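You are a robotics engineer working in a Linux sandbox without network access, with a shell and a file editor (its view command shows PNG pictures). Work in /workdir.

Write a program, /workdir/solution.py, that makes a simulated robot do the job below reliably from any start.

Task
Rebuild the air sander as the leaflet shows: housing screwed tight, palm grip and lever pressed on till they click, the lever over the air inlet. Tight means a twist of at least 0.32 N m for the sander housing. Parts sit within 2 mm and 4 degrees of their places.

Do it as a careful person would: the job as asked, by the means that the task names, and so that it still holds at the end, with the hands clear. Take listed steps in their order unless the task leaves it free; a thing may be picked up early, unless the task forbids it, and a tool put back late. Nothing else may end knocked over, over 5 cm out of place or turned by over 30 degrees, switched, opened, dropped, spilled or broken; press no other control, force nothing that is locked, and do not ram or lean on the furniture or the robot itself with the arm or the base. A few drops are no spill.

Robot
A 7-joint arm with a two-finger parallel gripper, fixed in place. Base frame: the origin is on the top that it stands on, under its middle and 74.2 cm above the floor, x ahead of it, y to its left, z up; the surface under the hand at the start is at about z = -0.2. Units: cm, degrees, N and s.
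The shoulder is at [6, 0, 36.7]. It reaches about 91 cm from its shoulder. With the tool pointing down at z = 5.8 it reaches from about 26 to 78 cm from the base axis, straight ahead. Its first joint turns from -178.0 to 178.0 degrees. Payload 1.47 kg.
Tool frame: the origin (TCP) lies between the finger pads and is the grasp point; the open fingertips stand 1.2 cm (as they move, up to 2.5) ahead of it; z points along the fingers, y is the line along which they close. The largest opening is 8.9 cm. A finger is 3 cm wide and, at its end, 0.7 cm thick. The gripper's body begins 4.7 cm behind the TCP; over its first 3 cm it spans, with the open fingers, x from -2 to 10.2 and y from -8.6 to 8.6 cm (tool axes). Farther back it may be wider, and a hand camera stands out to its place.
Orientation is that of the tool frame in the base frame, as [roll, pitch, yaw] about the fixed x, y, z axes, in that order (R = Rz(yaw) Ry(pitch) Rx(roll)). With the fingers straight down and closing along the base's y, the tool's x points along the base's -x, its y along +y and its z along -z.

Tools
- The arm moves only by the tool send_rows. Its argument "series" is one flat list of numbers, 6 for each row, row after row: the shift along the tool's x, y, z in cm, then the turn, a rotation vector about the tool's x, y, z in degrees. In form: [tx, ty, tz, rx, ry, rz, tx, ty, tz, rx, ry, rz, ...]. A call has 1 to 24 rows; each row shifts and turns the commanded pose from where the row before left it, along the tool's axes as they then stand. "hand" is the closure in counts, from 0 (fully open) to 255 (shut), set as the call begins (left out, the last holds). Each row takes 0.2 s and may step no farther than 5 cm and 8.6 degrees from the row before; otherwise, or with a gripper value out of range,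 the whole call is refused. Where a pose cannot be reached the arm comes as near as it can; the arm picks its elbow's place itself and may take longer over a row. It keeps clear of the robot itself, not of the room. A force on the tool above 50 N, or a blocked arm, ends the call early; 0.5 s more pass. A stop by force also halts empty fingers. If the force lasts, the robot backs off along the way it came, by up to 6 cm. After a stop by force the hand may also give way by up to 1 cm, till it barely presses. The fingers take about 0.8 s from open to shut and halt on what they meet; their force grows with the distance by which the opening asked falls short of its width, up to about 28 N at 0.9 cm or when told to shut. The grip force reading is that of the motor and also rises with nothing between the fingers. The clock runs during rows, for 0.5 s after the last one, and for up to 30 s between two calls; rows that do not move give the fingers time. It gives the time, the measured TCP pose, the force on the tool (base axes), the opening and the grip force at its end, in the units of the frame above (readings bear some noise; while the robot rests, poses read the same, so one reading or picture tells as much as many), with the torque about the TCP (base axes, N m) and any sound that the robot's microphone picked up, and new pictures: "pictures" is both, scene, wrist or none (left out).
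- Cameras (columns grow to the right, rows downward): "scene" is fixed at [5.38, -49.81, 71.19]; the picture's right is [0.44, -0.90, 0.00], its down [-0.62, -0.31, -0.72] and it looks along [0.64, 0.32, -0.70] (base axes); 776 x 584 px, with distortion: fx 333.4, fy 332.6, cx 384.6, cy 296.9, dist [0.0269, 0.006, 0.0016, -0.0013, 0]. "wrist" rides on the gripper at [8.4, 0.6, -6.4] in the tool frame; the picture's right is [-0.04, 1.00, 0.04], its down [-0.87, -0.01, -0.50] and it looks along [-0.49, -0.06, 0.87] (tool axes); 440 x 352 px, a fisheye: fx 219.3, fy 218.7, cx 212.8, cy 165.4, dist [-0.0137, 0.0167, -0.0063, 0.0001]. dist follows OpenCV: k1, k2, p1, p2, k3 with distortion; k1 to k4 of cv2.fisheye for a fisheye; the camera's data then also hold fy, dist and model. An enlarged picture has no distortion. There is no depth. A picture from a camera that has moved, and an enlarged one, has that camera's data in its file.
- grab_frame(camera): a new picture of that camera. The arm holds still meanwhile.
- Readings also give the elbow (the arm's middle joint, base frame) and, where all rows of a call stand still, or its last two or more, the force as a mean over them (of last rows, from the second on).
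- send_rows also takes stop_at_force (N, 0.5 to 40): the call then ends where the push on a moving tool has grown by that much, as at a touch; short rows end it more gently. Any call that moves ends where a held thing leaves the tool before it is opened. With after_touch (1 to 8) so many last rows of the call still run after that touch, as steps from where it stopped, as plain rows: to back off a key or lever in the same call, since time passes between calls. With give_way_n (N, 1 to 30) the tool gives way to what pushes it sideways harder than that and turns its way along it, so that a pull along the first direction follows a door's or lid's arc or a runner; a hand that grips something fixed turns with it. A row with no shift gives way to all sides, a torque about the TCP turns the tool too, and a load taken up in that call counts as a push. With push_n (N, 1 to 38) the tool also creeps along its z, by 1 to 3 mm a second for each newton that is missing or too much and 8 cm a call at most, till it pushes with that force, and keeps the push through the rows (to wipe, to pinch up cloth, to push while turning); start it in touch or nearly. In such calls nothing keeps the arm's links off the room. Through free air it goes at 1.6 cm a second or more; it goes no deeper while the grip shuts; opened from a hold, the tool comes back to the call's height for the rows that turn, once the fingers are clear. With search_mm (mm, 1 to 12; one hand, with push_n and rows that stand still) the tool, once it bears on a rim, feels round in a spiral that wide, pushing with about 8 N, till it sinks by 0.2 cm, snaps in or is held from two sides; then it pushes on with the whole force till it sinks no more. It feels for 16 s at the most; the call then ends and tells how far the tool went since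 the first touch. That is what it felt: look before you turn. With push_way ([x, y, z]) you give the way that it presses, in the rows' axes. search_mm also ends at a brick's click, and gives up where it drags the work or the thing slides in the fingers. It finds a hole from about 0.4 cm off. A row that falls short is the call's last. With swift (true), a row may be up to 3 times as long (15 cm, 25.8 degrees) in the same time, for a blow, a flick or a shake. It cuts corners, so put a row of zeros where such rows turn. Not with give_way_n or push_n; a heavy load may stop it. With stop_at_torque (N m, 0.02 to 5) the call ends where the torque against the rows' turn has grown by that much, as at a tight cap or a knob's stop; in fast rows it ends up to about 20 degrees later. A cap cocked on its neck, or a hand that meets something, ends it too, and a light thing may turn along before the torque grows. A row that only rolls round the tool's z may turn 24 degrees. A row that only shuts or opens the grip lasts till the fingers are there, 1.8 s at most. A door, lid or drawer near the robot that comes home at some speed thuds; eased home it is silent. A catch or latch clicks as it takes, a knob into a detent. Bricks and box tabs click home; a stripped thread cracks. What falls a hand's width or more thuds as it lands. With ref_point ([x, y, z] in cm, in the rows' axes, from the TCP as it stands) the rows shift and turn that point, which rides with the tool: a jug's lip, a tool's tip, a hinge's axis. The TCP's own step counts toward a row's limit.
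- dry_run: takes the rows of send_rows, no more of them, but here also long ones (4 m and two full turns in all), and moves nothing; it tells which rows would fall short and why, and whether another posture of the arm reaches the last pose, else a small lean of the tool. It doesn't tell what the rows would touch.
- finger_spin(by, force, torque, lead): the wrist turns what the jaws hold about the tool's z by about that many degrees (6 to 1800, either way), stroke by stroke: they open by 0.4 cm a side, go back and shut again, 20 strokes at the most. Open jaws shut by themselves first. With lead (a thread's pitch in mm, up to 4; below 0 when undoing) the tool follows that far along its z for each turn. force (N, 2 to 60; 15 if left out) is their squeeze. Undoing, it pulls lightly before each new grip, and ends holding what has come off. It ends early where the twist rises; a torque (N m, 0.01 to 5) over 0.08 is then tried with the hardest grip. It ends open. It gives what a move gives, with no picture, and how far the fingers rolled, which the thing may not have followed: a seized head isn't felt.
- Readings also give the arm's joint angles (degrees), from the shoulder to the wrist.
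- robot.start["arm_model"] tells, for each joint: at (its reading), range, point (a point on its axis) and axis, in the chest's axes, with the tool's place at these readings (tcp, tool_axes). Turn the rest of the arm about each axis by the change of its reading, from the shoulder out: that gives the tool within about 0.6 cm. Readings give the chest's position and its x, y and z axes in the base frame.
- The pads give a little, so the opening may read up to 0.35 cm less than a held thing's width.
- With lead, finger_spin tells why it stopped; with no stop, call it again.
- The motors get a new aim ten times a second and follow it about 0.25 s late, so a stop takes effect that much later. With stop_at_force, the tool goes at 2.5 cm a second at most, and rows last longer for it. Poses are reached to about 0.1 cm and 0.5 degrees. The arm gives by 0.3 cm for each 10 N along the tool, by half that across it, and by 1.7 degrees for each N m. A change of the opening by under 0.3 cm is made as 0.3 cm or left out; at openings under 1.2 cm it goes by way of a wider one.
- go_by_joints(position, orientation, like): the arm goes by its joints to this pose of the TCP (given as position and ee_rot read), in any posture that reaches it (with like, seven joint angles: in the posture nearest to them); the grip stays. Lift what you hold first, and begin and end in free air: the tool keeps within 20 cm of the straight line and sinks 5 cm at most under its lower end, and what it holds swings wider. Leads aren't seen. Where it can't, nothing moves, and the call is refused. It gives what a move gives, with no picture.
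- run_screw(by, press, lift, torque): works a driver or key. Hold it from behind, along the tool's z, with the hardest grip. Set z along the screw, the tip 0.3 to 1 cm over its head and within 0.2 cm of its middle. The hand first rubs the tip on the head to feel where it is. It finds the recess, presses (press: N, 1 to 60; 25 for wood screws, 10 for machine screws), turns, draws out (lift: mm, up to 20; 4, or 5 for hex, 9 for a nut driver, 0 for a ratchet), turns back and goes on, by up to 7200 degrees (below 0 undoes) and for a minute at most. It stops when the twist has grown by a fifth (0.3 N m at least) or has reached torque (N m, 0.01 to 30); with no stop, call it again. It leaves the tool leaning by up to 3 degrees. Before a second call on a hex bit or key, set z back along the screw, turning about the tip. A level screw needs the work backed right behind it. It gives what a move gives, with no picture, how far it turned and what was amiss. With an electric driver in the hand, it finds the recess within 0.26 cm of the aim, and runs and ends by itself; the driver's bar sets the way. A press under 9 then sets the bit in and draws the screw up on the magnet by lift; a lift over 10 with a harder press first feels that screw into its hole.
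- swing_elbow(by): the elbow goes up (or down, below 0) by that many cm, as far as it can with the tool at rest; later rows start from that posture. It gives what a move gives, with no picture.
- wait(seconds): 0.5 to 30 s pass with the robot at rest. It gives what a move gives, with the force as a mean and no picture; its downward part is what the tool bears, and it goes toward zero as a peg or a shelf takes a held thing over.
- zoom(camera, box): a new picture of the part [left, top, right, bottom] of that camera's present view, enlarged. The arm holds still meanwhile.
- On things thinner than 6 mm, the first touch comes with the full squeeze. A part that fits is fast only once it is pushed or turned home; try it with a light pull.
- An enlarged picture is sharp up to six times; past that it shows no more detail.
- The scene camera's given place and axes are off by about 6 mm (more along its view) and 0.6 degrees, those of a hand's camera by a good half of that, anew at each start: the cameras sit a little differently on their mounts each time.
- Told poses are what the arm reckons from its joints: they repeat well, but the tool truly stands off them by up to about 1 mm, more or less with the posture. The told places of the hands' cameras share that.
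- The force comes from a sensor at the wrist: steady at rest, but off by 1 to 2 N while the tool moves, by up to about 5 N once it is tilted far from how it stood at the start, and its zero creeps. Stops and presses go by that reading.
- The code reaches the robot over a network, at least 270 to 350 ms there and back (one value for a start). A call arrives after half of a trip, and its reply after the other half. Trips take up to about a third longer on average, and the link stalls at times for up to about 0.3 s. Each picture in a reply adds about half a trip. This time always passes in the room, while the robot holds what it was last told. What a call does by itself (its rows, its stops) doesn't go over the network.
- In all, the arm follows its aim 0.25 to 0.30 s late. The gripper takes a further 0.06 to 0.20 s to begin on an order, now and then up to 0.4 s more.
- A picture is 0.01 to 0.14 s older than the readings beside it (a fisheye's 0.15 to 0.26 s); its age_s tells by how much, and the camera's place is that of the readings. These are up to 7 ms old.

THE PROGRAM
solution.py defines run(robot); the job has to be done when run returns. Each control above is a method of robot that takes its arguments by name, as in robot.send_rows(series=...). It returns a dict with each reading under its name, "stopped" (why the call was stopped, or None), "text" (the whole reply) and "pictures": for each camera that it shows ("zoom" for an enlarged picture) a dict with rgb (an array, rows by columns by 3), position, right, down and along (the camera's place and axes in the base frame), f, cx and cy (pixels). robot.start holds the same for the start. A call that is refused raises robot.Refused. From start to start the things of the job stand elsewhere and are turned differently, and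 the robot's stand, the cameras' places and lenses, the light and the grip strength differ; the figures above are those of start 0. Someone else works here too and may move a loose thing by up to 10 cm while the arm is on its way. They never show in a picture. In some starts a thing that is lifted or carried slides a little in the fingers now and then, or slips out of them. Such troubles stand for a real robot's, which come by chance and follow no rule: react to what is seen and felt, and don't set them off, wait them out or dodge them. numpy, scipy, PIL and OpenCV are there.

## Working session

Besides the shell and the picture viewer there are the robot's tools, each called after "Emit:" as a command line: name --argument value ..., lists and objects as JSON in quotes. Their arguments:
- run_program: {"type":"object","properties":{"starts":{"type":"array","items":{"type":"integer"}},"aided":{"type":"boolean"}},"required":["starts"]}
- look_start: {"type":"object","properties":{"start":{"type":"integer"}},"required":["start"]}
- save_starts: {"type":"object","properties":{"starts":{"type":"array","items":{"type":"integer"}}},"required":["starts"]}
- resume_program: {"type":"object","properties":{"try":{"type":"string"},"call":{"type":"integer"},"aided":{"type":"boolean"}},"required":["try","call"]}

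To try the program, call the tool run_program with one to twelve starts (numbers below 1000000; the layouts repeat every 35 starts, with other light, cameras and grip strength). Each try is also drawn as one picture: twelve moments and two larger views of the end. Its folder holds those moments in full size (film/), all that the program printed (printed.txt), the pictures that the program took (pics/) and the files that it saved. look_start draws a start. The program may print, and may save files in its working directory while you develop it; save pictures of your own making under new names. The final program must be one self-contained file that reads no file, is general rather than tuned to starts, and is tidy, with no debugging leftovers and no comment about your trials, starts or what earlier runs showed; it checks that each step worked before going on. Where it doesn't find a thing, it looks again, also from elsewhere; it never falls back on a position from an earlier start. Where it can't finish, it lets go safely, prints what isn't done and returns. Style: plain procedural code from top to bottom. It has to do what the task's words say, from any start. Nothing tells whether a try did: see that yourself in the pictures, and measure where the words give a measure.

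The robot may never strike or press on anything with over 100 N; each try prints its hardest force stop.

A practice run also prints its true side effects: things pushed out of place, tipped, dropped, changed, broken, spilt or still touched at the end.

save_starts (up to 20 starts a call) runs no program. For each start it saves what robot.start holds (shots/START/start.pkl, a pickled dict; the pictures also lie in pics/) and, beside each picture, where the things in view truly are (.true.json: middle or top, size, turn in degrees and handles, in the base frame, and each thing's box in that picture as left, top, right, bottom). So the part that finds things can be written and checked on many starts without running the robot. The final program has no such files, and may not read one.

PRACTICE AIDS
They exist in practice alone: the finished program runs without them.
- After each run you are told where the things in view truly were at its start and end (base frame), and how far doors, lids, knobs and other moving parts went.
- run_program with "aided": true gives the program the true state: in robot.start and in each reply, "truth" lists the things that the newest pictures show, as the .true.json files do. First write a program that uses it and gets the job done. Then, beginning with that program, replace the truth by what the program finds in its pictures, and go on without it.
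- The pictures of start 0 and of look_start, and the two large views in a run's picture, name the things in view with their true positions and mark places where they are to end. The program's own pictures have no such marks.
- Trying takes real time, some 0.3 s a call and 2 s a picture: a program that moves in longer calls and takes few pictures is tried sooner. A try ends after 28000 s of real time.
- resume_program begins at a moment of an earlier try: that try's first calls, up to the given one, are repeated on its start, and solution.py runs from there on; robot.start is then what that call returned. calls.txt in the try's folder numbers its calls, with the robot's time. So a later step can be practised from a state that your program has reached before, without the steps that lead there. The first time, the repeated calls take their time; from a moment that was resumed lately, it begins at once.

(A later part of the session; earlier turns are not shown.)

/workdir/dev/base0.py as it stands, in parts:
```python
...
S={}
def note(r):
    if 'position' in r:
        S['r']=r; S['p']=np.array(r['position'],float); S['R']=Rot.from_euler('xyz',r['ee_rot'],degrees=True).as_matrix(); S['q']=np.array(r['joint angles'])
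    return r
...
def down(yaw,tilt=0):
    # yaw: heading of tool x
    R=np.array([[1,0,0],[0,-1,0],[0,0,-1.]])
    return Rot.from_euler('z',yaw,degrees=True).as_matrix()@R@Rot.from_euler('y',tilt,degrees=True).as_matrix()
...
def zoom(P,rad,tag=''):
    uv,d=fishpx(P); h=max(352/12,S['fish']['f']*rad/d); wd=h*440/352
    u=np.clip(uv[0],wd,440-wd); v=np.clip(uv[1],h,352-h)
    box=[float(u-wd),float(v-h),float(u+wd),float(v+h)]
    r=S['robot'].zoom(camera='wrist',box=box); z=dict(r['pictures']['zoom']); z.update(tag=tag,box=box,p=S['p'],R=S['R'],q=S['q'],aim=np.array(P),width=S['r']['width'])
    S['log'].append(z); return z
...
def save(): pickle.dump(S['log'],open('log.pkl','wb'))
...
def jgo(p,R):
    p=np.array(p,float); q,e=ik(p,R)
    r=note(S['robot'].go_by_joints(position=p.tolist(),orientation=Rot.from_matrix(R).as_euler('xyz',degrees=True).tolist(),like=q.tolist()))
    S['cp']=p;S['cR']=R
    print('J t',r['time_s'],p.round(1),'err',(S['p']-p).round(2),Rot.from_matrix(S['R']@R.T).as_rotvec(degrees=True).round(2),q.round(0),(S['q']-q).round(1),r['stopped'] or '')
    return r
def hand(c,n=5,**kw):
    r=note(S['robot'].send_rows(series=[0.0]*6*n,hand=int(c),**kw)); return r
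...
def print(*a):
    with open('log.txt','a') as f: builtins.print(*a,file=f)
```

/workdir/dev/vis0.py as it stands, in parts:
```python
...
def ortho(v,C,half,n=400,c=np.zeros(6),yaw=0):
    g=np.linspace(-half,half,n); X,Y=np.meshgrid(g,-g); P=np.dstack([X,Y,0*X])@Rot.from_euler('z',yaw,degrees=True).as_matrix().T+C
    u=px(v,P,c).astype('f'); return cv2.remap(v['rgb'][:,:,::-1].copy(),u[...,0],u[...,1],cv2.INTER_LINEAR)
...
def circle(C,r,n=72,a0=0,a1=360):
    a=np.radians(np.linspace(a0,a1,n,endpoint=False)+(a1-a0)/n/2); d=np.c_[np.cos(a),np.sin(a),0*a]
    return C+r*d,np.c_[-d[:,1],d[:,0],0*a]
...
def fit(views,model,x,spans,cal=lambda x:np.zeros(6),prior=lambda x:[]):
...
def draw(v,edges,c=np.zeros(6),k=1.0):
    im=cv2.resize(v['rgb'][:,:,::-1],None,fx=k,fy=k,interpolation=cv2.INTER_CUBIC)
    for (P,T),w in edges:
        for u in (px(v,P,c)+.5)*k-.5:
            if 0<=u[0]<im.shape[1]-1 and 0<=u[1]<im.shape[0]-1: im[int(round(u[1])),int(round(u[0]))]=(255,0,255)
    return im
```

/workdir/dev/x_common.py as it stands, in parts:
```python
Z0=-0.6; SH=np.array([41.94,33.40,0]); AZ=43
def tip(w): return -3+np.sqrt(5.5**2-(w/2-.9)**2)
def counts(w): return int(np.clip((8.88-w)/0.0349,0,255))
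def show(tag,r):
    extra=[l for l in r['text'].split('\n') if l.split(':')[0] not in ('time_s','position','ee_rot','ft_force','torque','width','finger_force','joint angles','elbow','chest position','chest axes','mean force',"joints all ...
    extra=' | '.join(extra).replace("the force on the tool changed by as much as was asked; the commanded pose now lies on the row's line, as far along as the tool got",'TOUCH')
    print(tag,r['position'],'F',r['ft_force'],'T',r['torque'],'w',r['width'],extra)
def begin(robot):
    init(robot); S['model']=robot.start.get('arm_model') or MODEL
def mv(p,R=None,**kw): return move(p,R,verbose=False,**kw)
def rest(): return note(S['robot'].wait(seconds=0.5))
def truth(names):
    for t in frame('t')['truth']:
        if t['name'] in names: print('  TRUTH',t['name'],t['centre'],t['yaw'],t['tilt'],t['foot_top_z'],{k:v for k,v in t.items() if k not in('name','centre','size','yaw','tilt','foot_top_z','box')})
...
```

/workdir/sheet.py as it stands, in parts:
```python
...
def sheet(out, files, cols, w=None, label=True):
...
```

```bash
cd /workdir && cat dev/vis0.py && cat dev/t2.py && cat last.sh && cat sheet.py && tail -40 solution.py
```

```text
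import numpy as np, cv2, pickle, sys
from scipy.spatial.transform import Rotation as Rot
from scipy.optimize import least_squares
sys.path.insert(0,'/workdir'); from sheet import sheet
def cam(v,c=np.zeros(6)):
    A=np.array([v['right'],v['down'],v['along']]).T
    return v['position']+A@c[:3], A@Rot.from_rotvec(c[3:6],degrees=True).as_matrix()
def px(v,P,c=np.zeros(6)):
    e,A=cam(v,c); q=(P-e)@A
    return np.array([v['cx'],v['cy']])+v['f']*q[...,:2]/q[...,2:]
def ray(v,uv,c=np.zeros(6)):
    e,A=cam(v,c); return e,A@np.r_[(np.array(uv)-[v['cx'],v['cy']])/v['f'],1]
def hit(v,uv,z,c=np.zeros(6)):
    e,d=ray(v,uv,c); return e+d*(z-e[2])/d[2]
def ortho(v,C,half,n=400,c=np.zeros(6),yaw=0):
    g=np.linspace(-half,half,n); X,Y=np.meshgrid(g,-g); P=np.dstack([X,Y,0*X])@Rot.from_euler('z',yaw,degrees=True).as_matrix().T+C
    u=px(v,P,c).astype('f'); return cv2.remap(v['rgb'][:,:,::-1].copy(),u[...,0],u[...,1],cv2.INTER_LINEAR)
def tri(obs,c=np.zeros(6)):
    return least_squares(lambda P:np.concatenate([px(v,P,c)-uv for v,uv in obs]),[42,34,3.]).x
def circle(C,r,n=72,a0=0,a1=360):
    a=np.radians(np.linspace(a0,a1,n,endpoint=False)+(a1-a0)/n/2); d=np.c_[np.cos(a),np.sin(a),0*a]
    return C+r*d,np.c_[-d[:,1],d[:,0],0*a]
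def line(A,B,n=20):
    t=(np.arange(n)[:,None]+.5)/n; A=np.array(A,float);B=np.array(B,float)
    return A+t*(B-A),np.tile((B-A)/np.linalg.norm(B-A),(n,1))
def find(v,uv,nrm,w,span):
    if 'soft' not in v: v['soft']=cv2.GaussianBlur(v['rgb'].astype('f'),(0,0),0.8)
    t=np.arange(-span-1,span+1.01,0.5); g=(uv[:,None]+nrm[:,None]*t[:,None]).astype('f')
    s=cv2.remap(v['soft'],g[...,0],g[...,1],cv2.INTER_CUBIC,borderMode=cv2.BORDER_REPLICATE)
    d=s[:,:-2]-s[:,2:]; t=t[1:-1]
    d=np.linalg.norm(d,axis=2) if w is None else d@np.array(w,'f')
    k=np.argmax((d*np.exp(-.5*(t/span)**2))[:,1:-1],1)+1; i=np.arange(len(uv))
    a,b,c=d[i,k-1],d[i,k],d[i,k+1]
    off=t[k]+0.5*np.clip(0.5*(a-c)/np.minimum(a-2*b+c,-1e-6),-1,1)
    H,W=v['rgb'].shape[:2]
    ok=(b>2)&(uv.min(1)>3)&(uv[:,0]<W-4)&(uv[:,1]<H-4)
    return off,ok*np.clip(b/8,0,1)
def fit(views,model,x,spans,cal=lambda x:np.zeros(6),prior=lambda x:[]):
    x=np.array(x,float)
    for span in spans:
        obs=[]
        for v in views:
            o=[]
            for (P,T),w in model(x,v):
                uv=px(v,P,cal(x)); t=px(v,P+1e-3*T,cal(x))-uv; t/=np.linalg.norm(t,axis=1)[:,None]; n=np.c_[-t[:,1],t[:,0]]
                off,wt=find(v,uv,n,w,span); o.append(np.c_[uv+off[:,None]*n,n,wt])
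            obs.append(np.vstack(o))
        def res(x):
            return np.concatenate([((px(v,np.vstack([e[0][0] for e in model(x,v)]),cal(x))-o[:,:2])*o[:,2:4]).sum(1)*o[:,4] for v,o in zip(views,obs)]+[prior(x)])
        r=least_squares(res,x,loss='cauchy',f_scale=max(0.5,span/5),x_scale='jac',max_nfev=15); x=r.x
    return x,r,obs
def draw(v,edges,c=np.zeros(6),k=1.0):
    im=cv2.resize(v['rgb'][:,:,::-1],None,fx=k,fy=k,interpolation=cv2.INTER_CUBIC)
    for (P,T),w in edges:
        for u in (px(v,P,c)+.5)*k-.5:
            if 0<=u[0]<im.shape[1]-1 and 0<=u[1]<im.shape[0]-1: im[int(round(u[1])),int(round(u[0]))]=(255,0,255)
    return im
from vis0 import *
def model(x,v):
    C=np.r_[x[6:8],0]; d=np.array([42.05,33.3])-v['position'][:2]; a=np.degrees(np.arctan2(d[1],d[0])); D=np.linalg.norm(d)
    h=180-np.degrees(np.arccos(min(1,2.4/D)))
    E=[(circle(C+[0,0,x[8]],x[9],50,a-h,a+h),(.33,.33,.33)),(circle(C+[0,0,x[12]],x[13],36),None),(circle(C+[0,0,x[14]],x[15],40,*((a+100,a+260) if D>3 else (0,360))),(.5,.5,-1))]
    if D>3: E.append((circle(C+[0,0,x[10]],x[11],30,a+h+10,a+350-h),(.33,.33,.33)))
    return E
for s in (11,46):
  L=pickle.load(open(f'runs/008_start{s}/log.pkl','rb'))
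  A=[v for v in L if v['tag']=='shaft']
  for V in (A,A[:10]):
    x0=np.r_[np.zeros(6),42.05,33.3,2.74,2.35,2.2,2.35,7.55,0.46,-0.2,3.5]
    x,r,obs=fit(V,model,x0,[14,8,5,3,2,2],cal=lambda x:x[:6],prior=lambda x:x[:6]/0.3)
    print(x.round(3),np.median(np.abs(r.fun)).round(2))
    v=V[0]; print(' mount',(v['R'].T@(cam(v,x)[0]-v['p'])).round(3))
    o=[]
    for v in A:
        y,rr,_=fit([v],lambda y,v:model(np.r_[x[:6],y[:2],x[8:]+np.array([1,0,1,0,1,0,1,0])*y[2]],v),np.r_[x[6:8],0],[5,3,2],cal=lambda y:x[:6]); o.append((y-np.r_[x[6:8],0]))
    print((np.array(o).T*100).round(1))
    if V is A: np.save(f'dev/cal{s}.npy',x)
sheet('v/a.png',[v['rgb'][:,:,::-1]*np.uint8(1) for s in (11,46) for v in pickle.load(open(f'runs/008_start{s}/log.pkl','rb')) if v['tag']=='finger'][1:9],4,360)
d=$(ls -d runs/* | tail -1); grep -v ^J $d/log.txt; tail -1 $d/calls.txt; python3 -c "
import pickle; from sheet import sheet
L=pickle.load(open('$d/log.pkl','rb')); sheet('v/a.png',[v['rgb'][:,:,::-1] for v in L if v['tag']!='t'][:24],${1:-6},${2:-300})"
import sys, cv2, numpy as np
def sheet(out, files, cols, w=None, label=True):
    ims=[]
    for f in files:
        im=cv2.imread(f) if isinstance(f,str) else f
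        if w: im=cv2.resize(im,(w,int(im.shape[0]*w/im.shape[1])),interpolation=cv2.INTER_AREA if w<im.shape[1] else cv2.INTER_CUBIC)
        im=im.copy()
        if label and isinstance(f,str): cv2.putText(im,f.split('/')[-1][:-4],(3,14),0,0.5,(0,0,255),1)
        ims.append(im)
    H=max(i.shape[0] for i in ims); W=max(i.shape[1] for i in ims)
    rows=(len(ims)+cols-1)//cols
    S=np.zeros((rows*H,cols*W,3),np.uint8)
    for k,i in enumerate(ims): S[k//cols*H:k//cols*H+i.shape[0],k%cols*W:k%cols*W+i.shape[1]]=i
    cv2.imwrite(out,S)
if __name__=='__main__':
    sheet(sys.argv[1],sys.argv[4:],int(sys.argv[2]),int(sys.argv[3]))
    t=min(T,key=lambda t:np.hypot(*(np.array(t['centre'][:2])-c)))
    return np.array(c) if np.hypot(*(np.array(t['centre'][:2])-c))<.15 else np.array(t['centre'][:2])
def pick(n,c,w,R,clear=0.15,dx=0):
    z=Z0+clear+tip(w); jgo(np.r_[c,16],R); c=where(n,c); mv(np.r_[c-dx*R[:2,0],16],R); mv(np.r_[c-dx*R[:2,0],z+3],R,hand=counts(w+1.2)); c=where(n,c)-dx*R[:2,0]; mv(np.r_[c,z+3],R)
    mv(np.r_[c,z],R,stop_at_force=4); show(' grip',hand(255,5)); mv(np.r_[c,z+1.5],R,step=.4); mv(np.r_[c,16],R)
def press(top0,top1,w,R,fmax=36,comp=0.015,C=SH):
    b=tip(w); mv(C+[0,0,top0+b+1],R); mv(C+[0,0,top0+b+.3],R,hand=counts(w)); F=np.zeros(3); off=np.zeros(3); z=top0
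    for k in range(25):
        z-=0.3; off[:2]+=comp*F[:2]
        r=mv(C+off+[0,0,z+b],R,step=.15); F=np.array(r['ft_force']); show(f'  {z:.2f} {S["p"][2]-b:.2f} {np.linalg.norm(off):.2f}',r)
        if F[2]>fmax or r['stopped']: break
    mv(C+[0,0,top0+b+1],R,step=.5)
def htruth():
    return [t for t in frame('t')['truth'] if t['name']=='sander housing'][0]
def unit(a): return np.array([np.cos(np.radians(a)),np.sin(np.radians(a)),0])
def run(robot):
    begin(robot)
    R=down(AZ); jgo(SH+[0,0,16],R)
    for n,c,w,h,seat,clear,dyaw in [('upper end plate',[55.8,15.4],4.64,1.2,6.54,.25,0),('small bearing',[59.13,40.17],2.04,.844,7.2,.15,0)]:
        print(n); pick(n,c,w,down(AZ+dyaw),clear)
        b=tip(w)+clear
        jgo(SH+[0,0,16],R); mv(SH+[0,0,8.2+b+0.6],R); show(' hover',rest()); zoom(S['p']-[0,0,b-h],w/2+.5,'held')
        show(' insert',mv(SH+[0,0,seat+b-0.5],R,stop_at_force=10)); 
        print(' bottom at',S['p'][2]-b)
        hand(counts(w+1.0),4); topview(R,seat+h,[n])
    press(8.7,8,1.3,R); topview(R,8,['small bearing','upper end plate'])
    A=np.array([45.8,56.9,2.1])-1.4*unit(60)+3.85*unit(150)
    g=A-2.0*unit(150); R=down(150)
    jgo(np.r_[g[:2],16],R); hand(counts(7.5)); print(htruth())
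    mv(np.r_[g[:2],3.6],R,stop_at_force=5); show('grip',hand(255,5)); mv(np.r_[g[:2],18],R)
    R=down(0); jgo([52,3,18],R); show('set',mv([52,3,3.3],R,stop_at_force=3)); hand(counts(7.5)); mv([52,3,14],R); rest(); zoom([50,3,2],6,'lying'); t=htruth(); print(t)
    h=t['yaw']+90; A=np.r_[t['centre'][:2],2.1]-1.45*unit(h-90)+3.8*unit(h)
    R=down(h,50); corner=np.array([-1.5,0,tip(5.39)]); P=A-2.4*unit(h)-[0,0,1.2]-R@corner
    jgo(P+[0,0,9],R); hand(counts(7.2)); mv(P+[0,0,4],R); show('down',mv(P,R,stop_at_force=5)); show('grip',hand(255,5)); mv(P+[0,0,5],R); rest(); zoom(S['p']+R@[0,0,2],5,'held')
    R2=down(h,-40); P2=np.array([50,3,Z0+2.4])-R2@corner
    jgo(P2+[0,0,5],R2); rest(); zoom(S['p']+R2@[0,0,2],5,'held'); show('set',mv(P2-[0,0,.4],R2,stop_at_force=3)); print(P2)
    hand(counts(7.2)); mv(S['cp']-R2[:,2]*4,R2); mv(S['cp']+[0,0,8],R2)
    R=down(0); jgo([43,3,18],R); rest(); zoom([50,3,6],6,'standing'); print(htruth())
    jgo([50,3,13],R); rest(); zoom([50,3,4],6,'standing'); zoom([50,3,6.5],1.5,'standing')
    save()
```

View /workdir/start0/pics/000_scene.png

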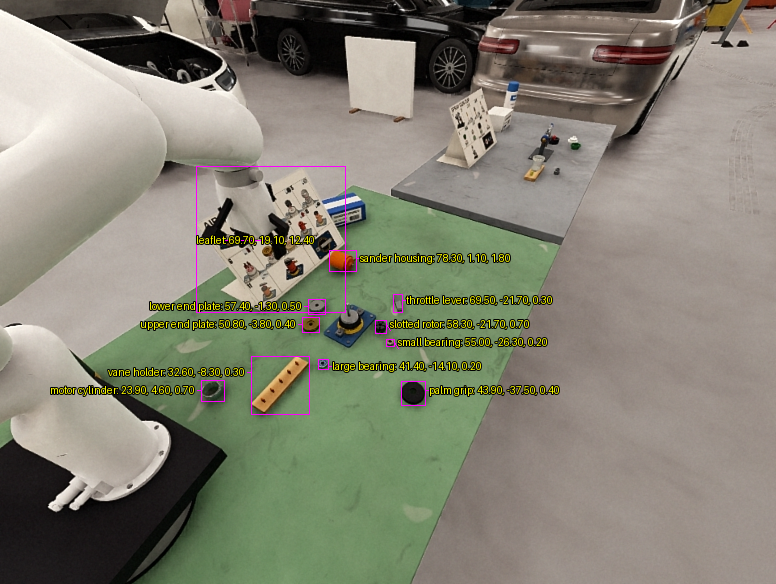

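View /workdir/start0/pics/000_wrist.png

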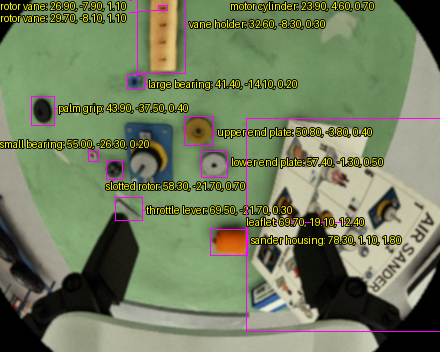

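```bash
cd /workdir && sh last.sh 5 330 | tail -30; ls runs; cat shots/11/*.true.json 2>/dev/null | head -60; ls shots/11 shots/11/*
```

```text
 bottom at 6.346470099830058
  TRUTH upper end plate [41.9, 33.4, 7.0] 39.0 4 [6.2, 7.8] {}
small bearing
 grip [59.16, 40.18, 2.11] F [-0.7, -0.1, -0.1] T [0.03, -0.11, -0.01] w 2.0 
 hover [41.95, 33.41, 11.49] F [-0.7, -0.1, 0.3] T [0.03, -0.11, -0.01] w 2.0 
 insert [41.99, 33.42, 10.34] F [1.3, 1.3, -4.9] T [0.05, -0.09, -0.02] w 2.0 stopped in row 1: TOUCH
 bottom at 7.69130924673882
  TRUTH small bearing [42.0, 33.4, 8.1] -7.0 1 [7.6, 8.5] {}
  8.40 8.52 0.00 [41.85, 33.39, 11.01] F [-0.7, 0.0, 0.1] T [0.0, -0.1, -0.01] w 1.32 
  8.10 8.50 0.01 [41.87, 33.42, 10.99] F [-2.0, -1.5, 3.9] T [0.04, -0.04, 0.0] w 1.32 
  7.80 8.49 0.05 [41.87, 33.43, 10.98] F [-4.7, -3.8, 10.9] T [-0.07, -0.01, -0.01] w 1.32 
  7.50 8.47 0.14 [41.89, 33.43, 10.96] F [-5.3, -4.5, 16.3] T [-0.09, 0.06, -0.01] w 1.32 
  7.20 8.32 0.24 [41.9, 33.44, 10.81] F [-6.0, -4.4, 18.9] T [-0.15, 0.07, -0.02] w 1.36 
  6.90 8.22 0.35 [41.88, 33.42, 10.71] F [-6.6, -4.5, 22.0] T [-0.15, 0.05, -0.02] w 1.36 
  6.60 8.09 0.47 [41.86, 33.39, 10.58] F [-5.3, -5.1, 23.7] T [-0.09, 0.0, -0.02] w 1.36 
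  6.30 8.06 0.58 [41.86, 33.37, 10.55] F [-6.5, -6.1, 29.6] T [-0.13, -0.02, -0.02] w 1.4 
  6.00 8.06 0.71 [41.9, 33.34, 10.55] F [-5.5, -6.1, 34.0] T [-0.16, -0.07, -0.04] w 1.08 
  5.70 8.05 0.84 [41.9, 33.33, 10.54] F [-6.9, -7.0, 39.9] T [-0.18, -0.03, -0.02] w 1.08 
  TRUTH upper end plate [42.0, 33.4, 7.0] 38.0 3 [6.3, 7.7] {}
  TRUTH small bearing [41.9, 33.4, 7.6] -7.0 3 [7.2, 8.1] {}
{'name': 'sander housing', 'centre': [45.8, 56.9, 1.4], 'size': [8.6, 5.4, 7.6], 'yaw': 60.0, 'tilt': 90, 'foot_top_z': [-2.8, 5.6]}
grip [43.49, 56.6, 3.66] F [-0.6, 0.0, 0.1] T [0.04, -0.09, 0.01] w 5.36 
set [52.08, 3.06, 3.65] F [-0.6, 0.1, -0.2] T [0.06, -0.09, -0.02] w 5.36 stopped in row 4: TOUCH
{'name': 'sander housing', 'centre': [50.2, 1.5, 1.4], 'size': [8.6, 5.4, 7.6], 'yaw': -91.0, 'tilt': 90, 'foot_top_z': [-2.8, 5.6]}
down [50.88, 2.95, 3.44] F [0.2, 0.5, 2.3] T [-0.03, 0.28, -0.05] w 7.2 
grip [50.88, 2.96, 3.48] F [-0.1, 0.7, 3.3] T [-0.06, 0.34, -0.08] w 5.36 
set [52.56, 2.95, 2.64] F [-1.0, 0.0, -1.8] T [0.03, 0.05, -0.03] w 5.36 stopped in row 2: TOUCH
[52.56206583  2.95527897  2.52023052]
{'name': 'sander housing', 'centre': [50.7, 1.5, 3.2], 'size': [8.6, 5.4, 7.6], 'yaw': -109.0, 'tilt': 0, 'foot_top_z': [-0.6, 6.9]}
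354 518.1 s zoom
003_start2
004_start2
005_start11
006_start11
008_start11
008_start46
009_start11
010_start11
011_start11
012_start11
013_start11
014_start11
shots/11/start.pkl

shots/11:
pics
start.pkl

shots/11/pics:
000_scene.json
000_scene.png
000_scene.true.json
000_wrist.json
000_wrist.png
000_wrist.true.json
```

View /workdir/v/a.png

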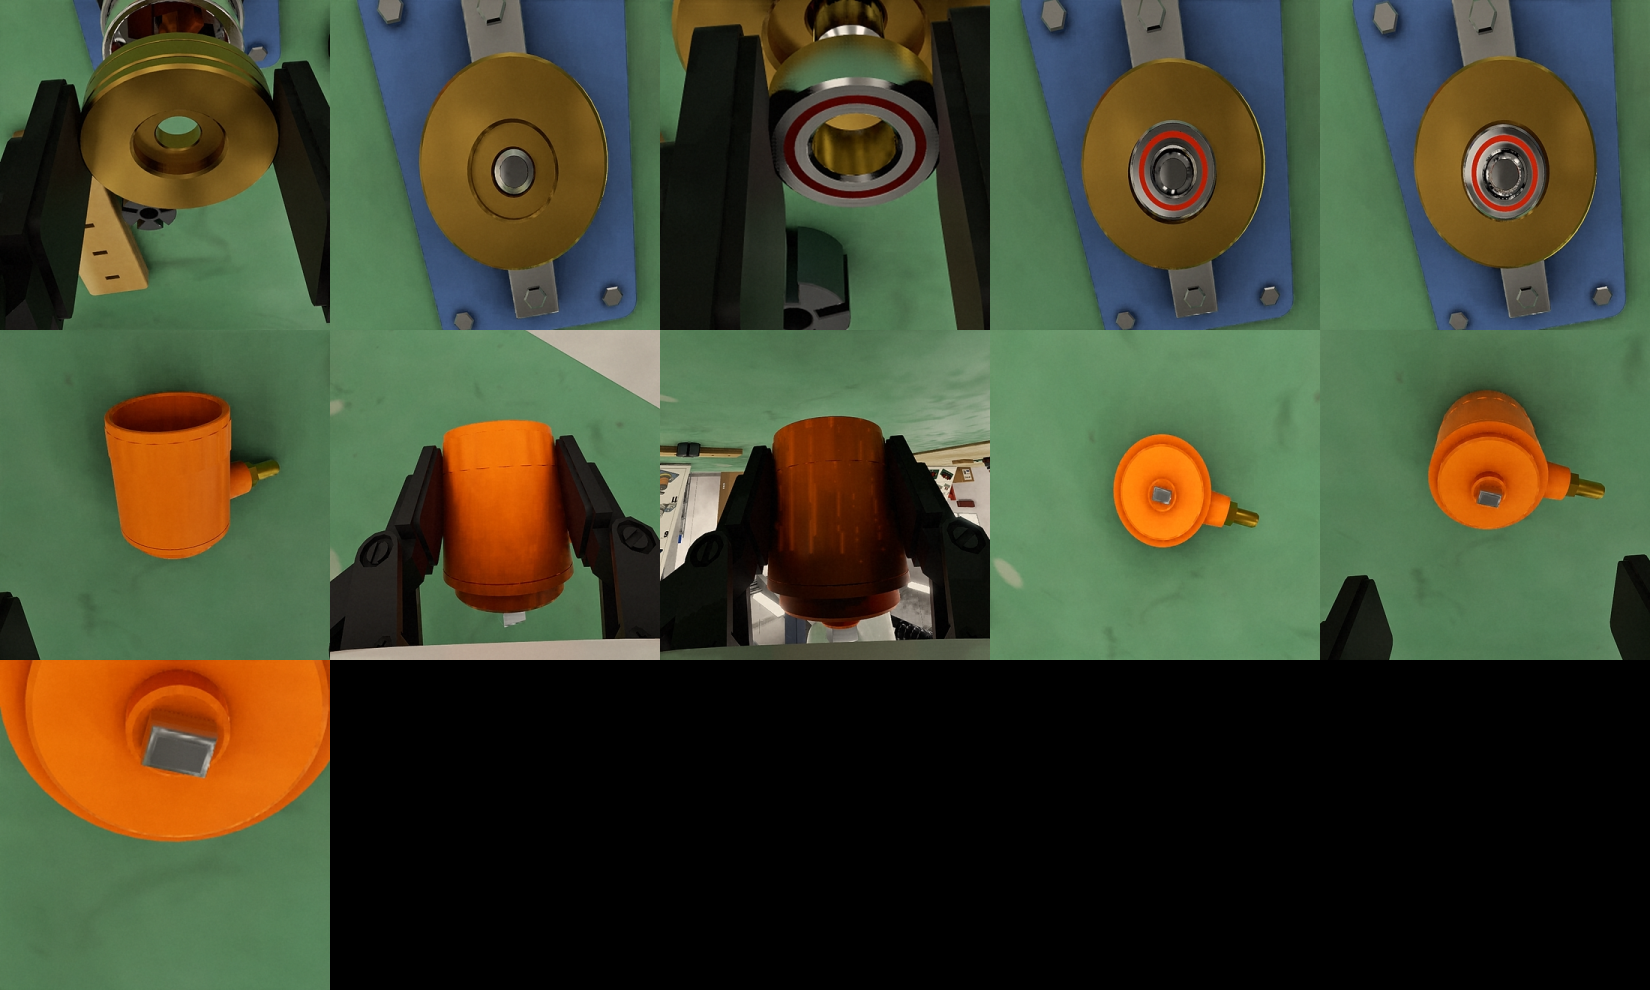

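```bash
cd /workdir && cat shots/11/pics/000_scene.true.json | python3 -c "
import json,sys
for t in json.load(sys.stdin): print(t)" | cut -c1-250; ls runs/003_start2/pics runs/004_start2/pics | head -40; ls v
```

```text
time_s
things
runs/003_start2/pics:
000_scene.json
000_scene.png
000_wrist.json
000_wrist.png

runs/004_start2/pics:
000_scene.json
000_scene.png
000_wrist.json
000_wrist.png
001_zoom.json
001_zoom.png
002_zoom.json
002_zoom.png
003_zoom.json
003_zoom.png
004_zoom.json
004_zoom.png
005_zoom.json
005_zoom.png
006_zoom.json
006_zoom.png
007_zoom.json
007_zoom.png
a.png
b.png
sc0.png
sc1.png
sc2.png
wr0.png
wr1.png
wr2.png
```

```bash
cd /workdir && python3 sheet.py v/a.png 4 440 runs/004_start2/pics/00[1-7]_zoom.png; python3 -c "
import json
for t in json.load(open('shots/11/pics/000_scene.true.json'))['things']: print(t)" | cut -c1-250
```

```text
{'name': 'large bearing', 'centre': [34.5, 38.0, -0.2], 'size': [2.4, 2.4, 0.8], 'yaw': -74.0, 'tilt': 0, 'foot_top_z': [-0.6, 0.2], 'box': [366, 418, 383, 436]}
{'name': 'lower end plate', 'centre': [28.2, 44.7, 0.1], 'size': [4.6, 4.6, 1.5], 'yaw': 28.0, 'tilt': 0, 'foot_top_z': [-0.6, 0.9], 'box': [348, 475, 383, 517]}
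{'name': 'slotted rotor', 'centre': [34.7, 26.2, 0.3], 'size': [3.1, 3.1, 1.8], 'yaw': 104.0, 'tilt': 0, 'foot_top_z': [-0.6, 1.2], 'box': [420, 369, 440, 391]}
{'name': 'motor cylinder', 'centre': [35.1, 18.7, 0.3], 'size': [4.2, 4.2, 1.9], 'yaw': 87.0, 'tilt': 0, 'foot_top_z': [-0.6, 1.2], 'box': [447, 340, 473, 366]}
{'name': 'rotor vane', 'centre': [21.8, 22.1, 0.6], 'size': [0.8, 0.3, 1.8], 'yaw': 142.0, 'tilt': 0, 'foot_top_z': [-0.3, 1.5], 'box': [509, 423, 515, 431]}
{'name': 'rotor vane', 'centre': [23.6, 24.3, 0.6], 'size': [0.8, 0.3, 1.8], 'yaw': -39.0, 'tilt': 0, 'foot_top_z': [-0.3, 1.5], 'box': [490, 422, 495, 430]}
{'name': 'rotor vane', 'centre': [25.3, 26.4, 0.6], 'size': [0.8, 0.3, 1.8], 'yaw': 142.0, 'tilt': 0, 'foot_top_z': [-0.3, 1.5], 'box': [472, 422, 477, 430]}
{'name': 'rotor vane', 'centre': [27.1, 28.6, 0.6], 'size': [0.8, 0.3, 1.8], 'yaw': -39.0, 'tilt': 0, 'foot_top_z': [-0.3, 1.5], 'box': [453, 421, 458, 429]}
{'name': 'rotor vane', 'centre': [28.8, 30.8, 0.6], 'size': [0.8, 0.3, 1.8], 'yaw': -39.0, 'tilt': 0, 'foot_top_z': [-0.3, 1.5], 'box': [434, 421, 438, 429]}
{'name': 'upper end plate', 'centre': [55.8, 15.4, 0.0], 'size': [4.6, 4.6, 1.2], 'yaw': 40.0, 'tilt': 0, 'foot_top_z': [-0.6, 0.6], 'box': [384, 264, 407, 284]}
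{'name': 'small bearing', 'centre': [59.1, 40.2, -0.2], 'size': [2.0, 2.0, 0.8], 'yaw': -8.0, 'tilt': 0, 'foot_top_z': [-0.6, 0.2], 'box': [276, 319, 289, 331]}
{'name': 'sander housing', 'centre': [45.8, 56.9, 1.4], 'size': [8.6, 5.4, 7.6], 'yaw': 60.0, 'tilt': 90, 'foot_top_z': [-2.8, 5.6], 'box': [198, 412, 254, 475]}
{'name': 'palm grip', 'centre': [44.9, 22.6, 0.0], 'size': [5.4, 5.4, 1.2], 'yaw': 60.0, 'tilt': 0, 'foot_top_z': [-0.6, 0.6], 'box': [390, 314, 420, 342]}
{'name': 'throttle lever', 'centre': [56.1, 44.2, -0.1], 'size': [7.1, 1.5, 1.0], 'yaw': 58.0, 'tilt': 0, 'foot_top_z': [-0.6, 0.3], 'box': [250, 342, 292, 355]}
{'name': 'vane holder', 'centre': [25.3, 26.4, -0.1], 'size': [14.9, 4.1, 1.0], 'yaw': 51.0, 'tilt': 0, 'foot_top_z': [-0.6, 0.4], 'box': [422, 412, 527, 445]}
{'name': 'leaflet', 'centre': [17.7, 58.9, 12.6], 'size': [42.0, 19.3, 26.5], 'yaw': 43.0, 'tilt': 0, 'foot_top_z': [-0.6, 25.9], 'box': [111, 535, 422, 595]}
```

View /workdir/v/a.png

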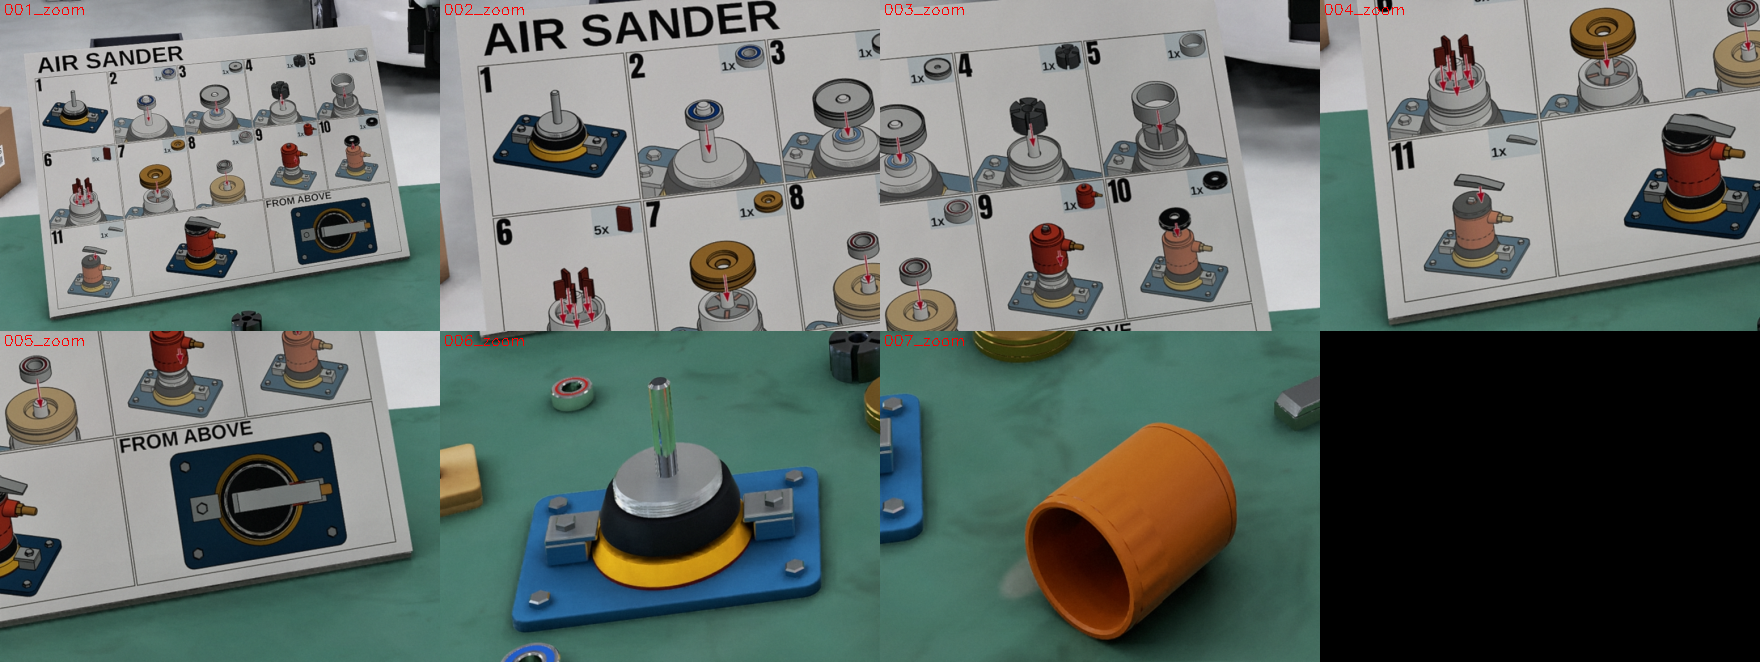

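```bash
cd /workdir && cat > dev/t5.py <<'E'
from vis0 import *
c=np.load('dev/cal11.npy')[:6]
L=[v for v in pickle.load(open('runs/014_start11/log.pkl','rb')) if v['tag']=='standing']
def model(x,v):
    C=np.r_[x[:2],0]
    return [(circle(C+[0,0,x[2]],x[3],60),None),(circle(C+[0,0,x[4]],x[5],60),None),(circle(C+[0,0,x[6]],x[7],40),None)]
x,r,obs=fit(L,model,[51.2,3,5.2,2.69,5.95,2.25,6.45,.74],[8,5,3,2],cal=lambda x:c)
print(x.round(3))
sheet('v/a.png',[draw(v,model(x,v),c,1.5) for v in L]+[ortho(L[2],np.r_[x[:2],6.96],1,660,c)],2)
E
cd /workdir && python3 - <<'E'
import sys; sys.path.insert(0,'dev'); exec(open('dev/t5.py').read())
E
```

```text
[51.207  3.069  5.202  2.698  5.908  2.215  6.329  0.734]
```

View /workdir/v/a.png

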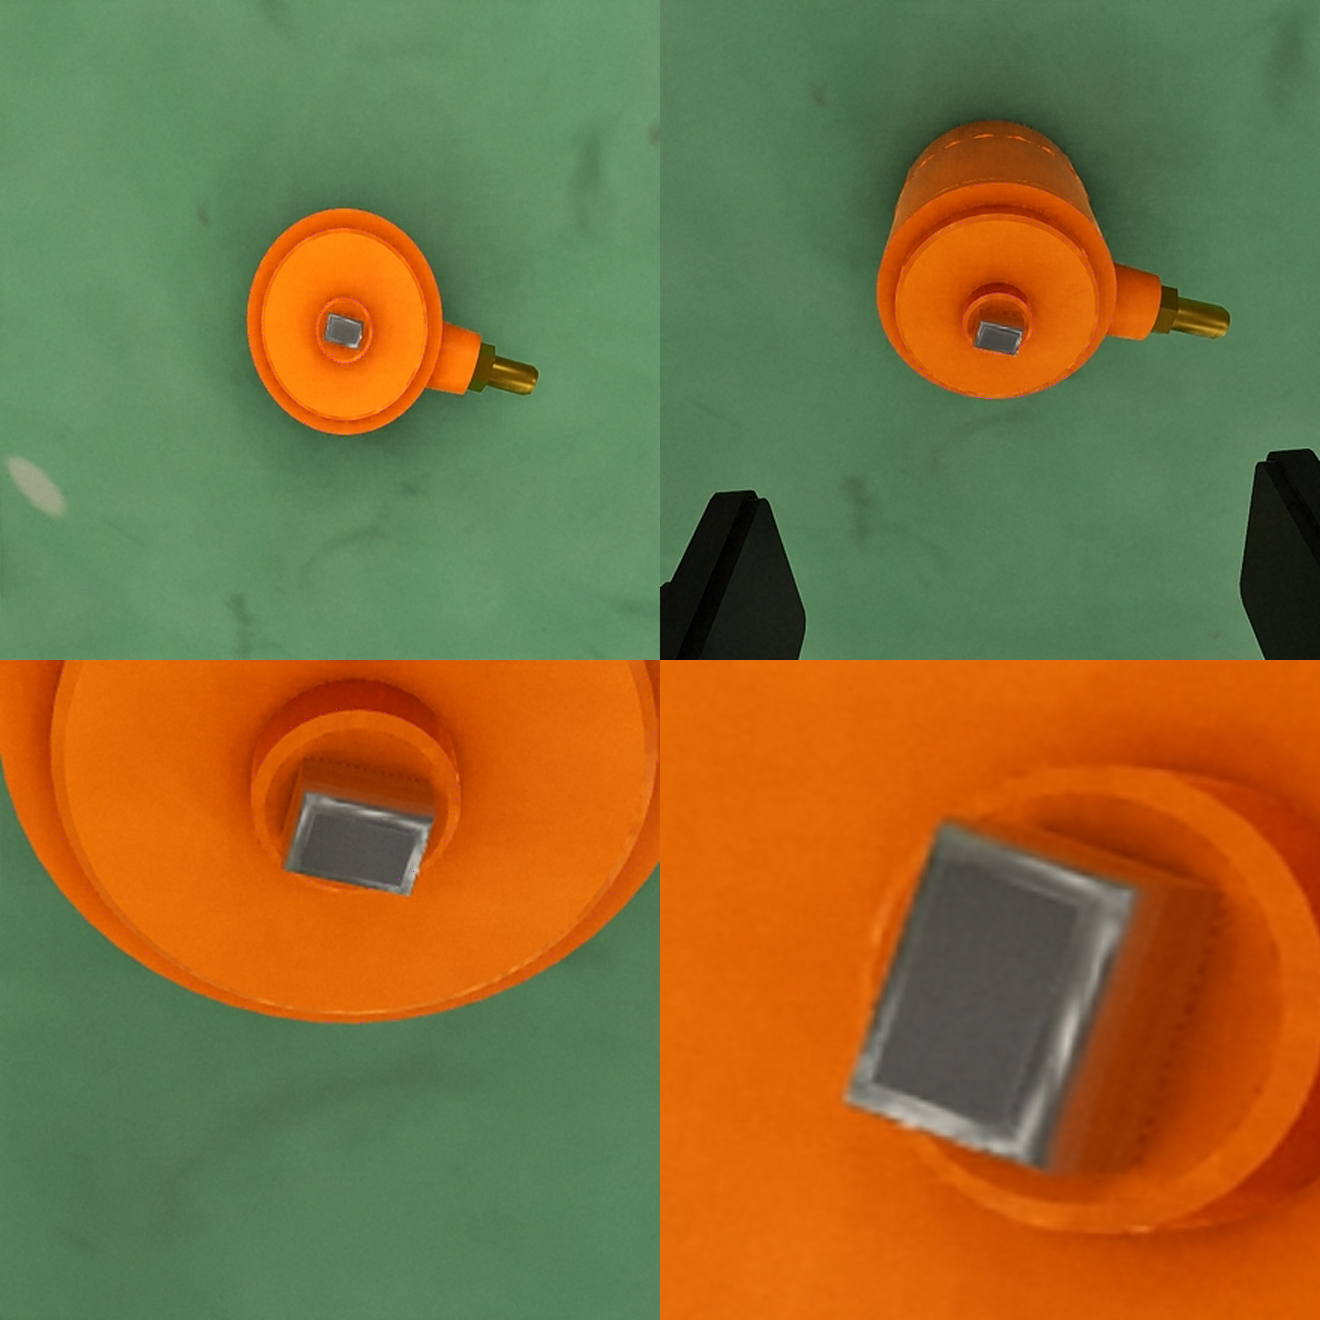

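```bash
cd /workdir && cat dev/base0.py dev/x_common.py > solution.py && cat >> solution.py <<'E'
def run(robot):
    begin(robot)
    c=np.array([51.207,3.069]); R=down(71); b=tip(5.39)+3.6
    jgo(np.r_[c,13],R); show('dn',mv(np.r_[c,Z0+b],R,stop_at_force=4)); show('grip',hand(255,5)); mv(np.r_[c,18],R)
    R=down(AZ+165); jgo(SH+[0,0,18],R); mv(SH+[0,0,8.5+b],R); show('hover',rest()); zoom(S['p']-[0,0,b-3],4.5,'held'); truth(['sander housing'])
    show('insert',mv(SH+[0,0,2.5+b],R,stop_at_force=6)); print('bottom',S['p'][2]-b); show('rest',rest()); zoom(S['p']-[0,0,b-3],4.5,'held'); truth(['sander housing'])
    for k in range(7):
        r=note(robot.send_rows(series=[0,0,0,0,0,15.5]*3,push_n=5,stop_at_torque=0.4)); show(f'turn {S["p"][2]-b:.2f} {S["q"][6]}',r)
        if r['stopped']: break
    truth(['sander housing']); zoom(S['p']-[0,0,b-3],4.5,'held')
    save()
E
```

```text
(no output)
```

Emit:
resume_program --try "014_start11" --call 354 --aided true

```text
start 11: the program ran to its end; ended at 552 s after 23 calls; force stops 0; side effects: sander housing is still touched; picture: runs/015_start11/film.png
truly, at the start (base frame, cm): large bearing middle [34.5, 38.0, -0.2], turned -74.0 degrees; lower end plate middle [28.2, 44.7, 0.1], turned 28.0 degrees; slotted rotor middle [34.7, 26.2, 0.3], turned 104.0 degrees; motor cylinder middle [35.1, 18.7, 0.3], turned 87.0 degrees; rotor vane middle [21.8, 22.1, 0.6], turned 142.0 degrees; rotor vane middle [23.6, 24.3, 0.6], turned -39.0 degrees; rotor vane middle [25.3, 26.4, 0.6], turned 142.0 degrees; rotor vane middle [27.1, 28.6, 0.6], turned -39.0 degrees; rotor vane middle [28.8, 30.8, 0.6], turned -39.0 degrees; upper end plate middle [55.8, 15.4, 0.0], turned 40.0 degrees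; small bearing middle [59.1, 40.2, -0.2], turned -8.0 degrees; sander housing middle [45.8, 56.9, 1.4], turned 60.0 degrees; palm grip middle [44.9, 22.6, 0.0], turned 60.0 degrees; throttle lever middle [56.1, 44.2, -0.1], turned 58.0 degrees; vane holder middle [25.3, 26.4, -0.1], turned 51.0 degrees; leaflet middle [17.7, 58.9, 12.6], turned 43.0 degrees
truly, at the end (base frame, cm): slotted rotor middle [29.5, 24.9, 0.3], turned 40.0 degrees; sander housing middle [42.7, 34.8, 6.9], turned 62.0 degrees; palm grip middle [44.9, 22.6, 0.0], turned 60.0 degrees; throttle lever middle [56.1, 44.2, -0.1], turned 58.0 degrees; vane holder middle [25.3, 26.4, -0.1], turned 51.0 degrees; leaflet middle [17.7, 58.9, 12.6], turned 43.0 degrees
```

```bash
cd /workdir && sh last.sh 3 400
```

```text
dn [51.24, 3.05, 5.19] F [-0.8, 0.0, 0.0] T [0.0, -0.11, -0.01] w 7.2 
grip [51.27, 3.05, 5.23] F [-0.5, 0.2, 0.2] T [-0.01, -0.07, -0.01] w 5.4 
hover [41.95, 33.37, 14.29] F [-0.9, 0.0, -0.4] T [0.01, -0.13, -0.01] w 5.4 
  TRUTH sander housing [43.4, 34.2, 12.2] 28.0 0 [8.4, 16.0] {}
insert [41.93, 33.38, 9.08] F [-1.2, -0.5, 0.7] T [-0.02, -0.13, 0.0] w 5.4 stopped in row 2: TOUCH
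bottom 3.28115637857802
rest [41.93, 33.38, 9.08] F [-0.9, 0.0, 0.2] T [-0.02, -0.13, 0.01] w 5.4 
  TRUTH sander housing [43.4, 34.2, 7.0] 28.0 0 [3.2, 10.8] {}
turn 3.26 -122.0 [41.93, 33.4, 9.06] F [-3.2, 0.0, 3.0] T [0.01, -0.13, 0.05] w 5.4 
turn 3.24 -81.1 [41.94, 33.41, 9.04] F [-2.3, -0.4, 3.5] T [0.06, -0.09, 0.05] w 5.4 
turn 3.22 -39.8 [41.97, 33.41, 9.02] F [-2.1, -0.9, 3.0] T [0.03, -0.12, 0.05] w 5.4 
turn 3.20 1.3 [41.98, 33.4, 9.0] F [-2.3, -0.8, 3.0] T [-0.01, -0.1, 0.06] w 5.4 
turn 3.18 42.6 [41.99, 33.38, 8.98] F [-2.9, -1.2, 5.3] T [-0.05, -0.08, 0.07] w 5.4 
turn 3.17 84.2 [41.97, 33.36, 8.97] F [-2.8, -0.7, 2.8] T [0.0, -0.09, 0.05] w 5.4 
turn 3.16 126.5 [41.95, 33.35, 8.96] F [-3.6, -2.5, 4.0] T [0.08, -0.08, 0.05] w 5.4 
  TRUTH sander housing [42.7, 34.8, 6.9] 62.0 0 [3.1, 10.7] {}
377 551.6 s zoom
```

View /workdir/v/a.png

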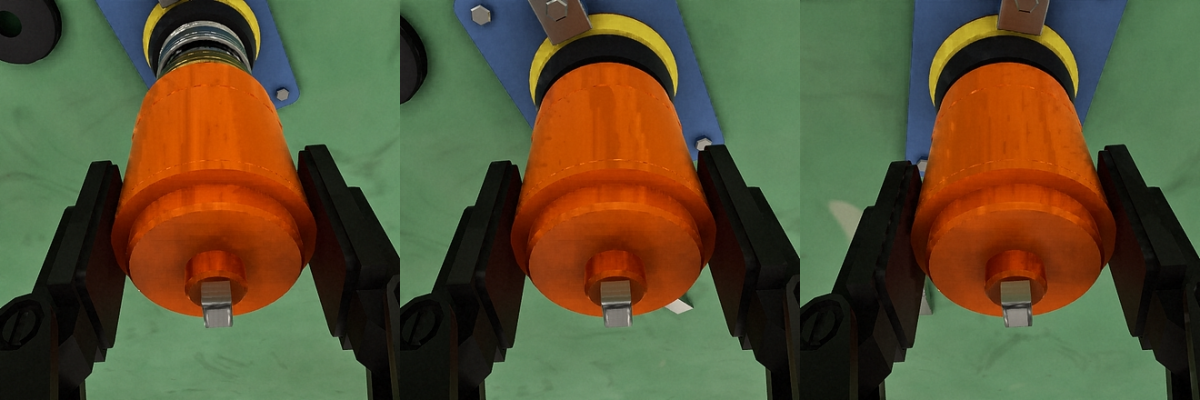

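```bash
cd /workdir && cat dev/base0.py dev/x_common.py > solution.py && cat >> solution.py <<'E'
def run(robot):
    begin(robot)
    b=tip(5.39)+3.6
    for s in range(9):
        hd=np.degrees(np.arctan2(S['R'][1,0],S['R'][0,0])); z=S['p'][2]; S['cp']=S['p'].copy(); S['cR']=S['R'].copy()
        hand(counts(6.6),3); mv(SH+[0,0,z+2.2]); R=down(hd+180); jgo(SH+[0,0,z+2.2],R); mv(SH+[0,0,z],R,stop_at_force=5); show('grip',hand(255,4))
        r=note(robot.send_rows(series=[0,0,0,0,0,7.5]*24,push_n=4,stop_at_torque=0.15)); show(f'turn {S["p"][2]-b:.2f} {S["q"].round(0)}',r)
        if r['stopped']: break
    truth(['sander housing'])
    for k in range(25):
        r=note(robot.send_rows(series=[0,0,0,0,0,2])); show(f'turn {S["p"][2]-b:.2f} {r["ee_rot"][2]}',r)
        if r['torque'][2]>0.5: break
    truth(['sander housing']); zoom(S['p']-[0,0,b-3],4.5,'held')
    save()
E
```

```text
(no output)
```

Emit:
resume_program --try "015_start11" --call 377 --aided true

```text
start 11: the program ran to its end; ended at 608 s after 41 calls; force stops 2, the hardest at 82 N; side effects: none; picture: runs/016_start11/film.png
truly, at the start (base frame, cm): large bearing middle [34.5, 38.0, -0.2], turned -74.0 degrees; lower end plate middle [28.2, 44.7, 0.1], turned 28.0 degrees; slotted rotor middle [34.7, 26.2, 0.3], turned 104.0 degrees; motor cylinder middle [35.1, 18.7, 0.3], turned 87.0 degrees; rotor vane middle [21.8, 22.1, 0.6], turned 142.0 degrees; rotor vane middle [23.6, 24.3, 0.6], turned -39.0 degrees; rotor vane middle [25.3, 26.4, 0.6], turned 142.0 degrees; rotor vane middle [27.1, 28.6, 0.6], turned -39.0 degrees; rotor vane middle [28.8, 30.8, 0.6], turned -39.0 degrees; upper end plate middle [55.8, 15.4, 0.0], turned 40.0 degrees; small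 bearing middle [59.1, 40.2, -0.2], turned -8.0 degrees; sander housing middle [45.8, 56.9, 1.4], turned 60.0 degrees; palm grip middle [44.9, 22.6, 0.0], turned 60.0 degrees; throttle lever middle [56.1, 44.2, -0.1], turned 58.0 degrees; vane holder middle [25.3, 26.4, -0.1], turned 51.0 degrees; leaflet middle [17.7, 58.9, 12.6], turned 43.0 degrees
truly, at the end (base frame, cm): lower end plate middle [41.9, 33.4, 4.2], turned 29.0 degrees; slotted rotor middle [29.5, 24.9, 0.3], turned 40.0 degrees; motor cylinder middle [42.0, 33.4, 5.6], turned 86.0 degrees; upper end plate middle [42.0, 33.4, 7.0], turned 38.0 degrees; small bearing middle [41.9, 33.4, 7.6], turned -7.0 degrees; sander housing middle [49.9, 32.1, 1.5], turned 96.0 degrees; palm grip middle [39.2, 23.0, 0.0], turned 93.0 degrees; throttle lever middle [56.1, 44.2, -0.1], turned 58.0 degrees; vane holder middle [25.3, 26.4, -0.1], turned 51.0 degrees
```

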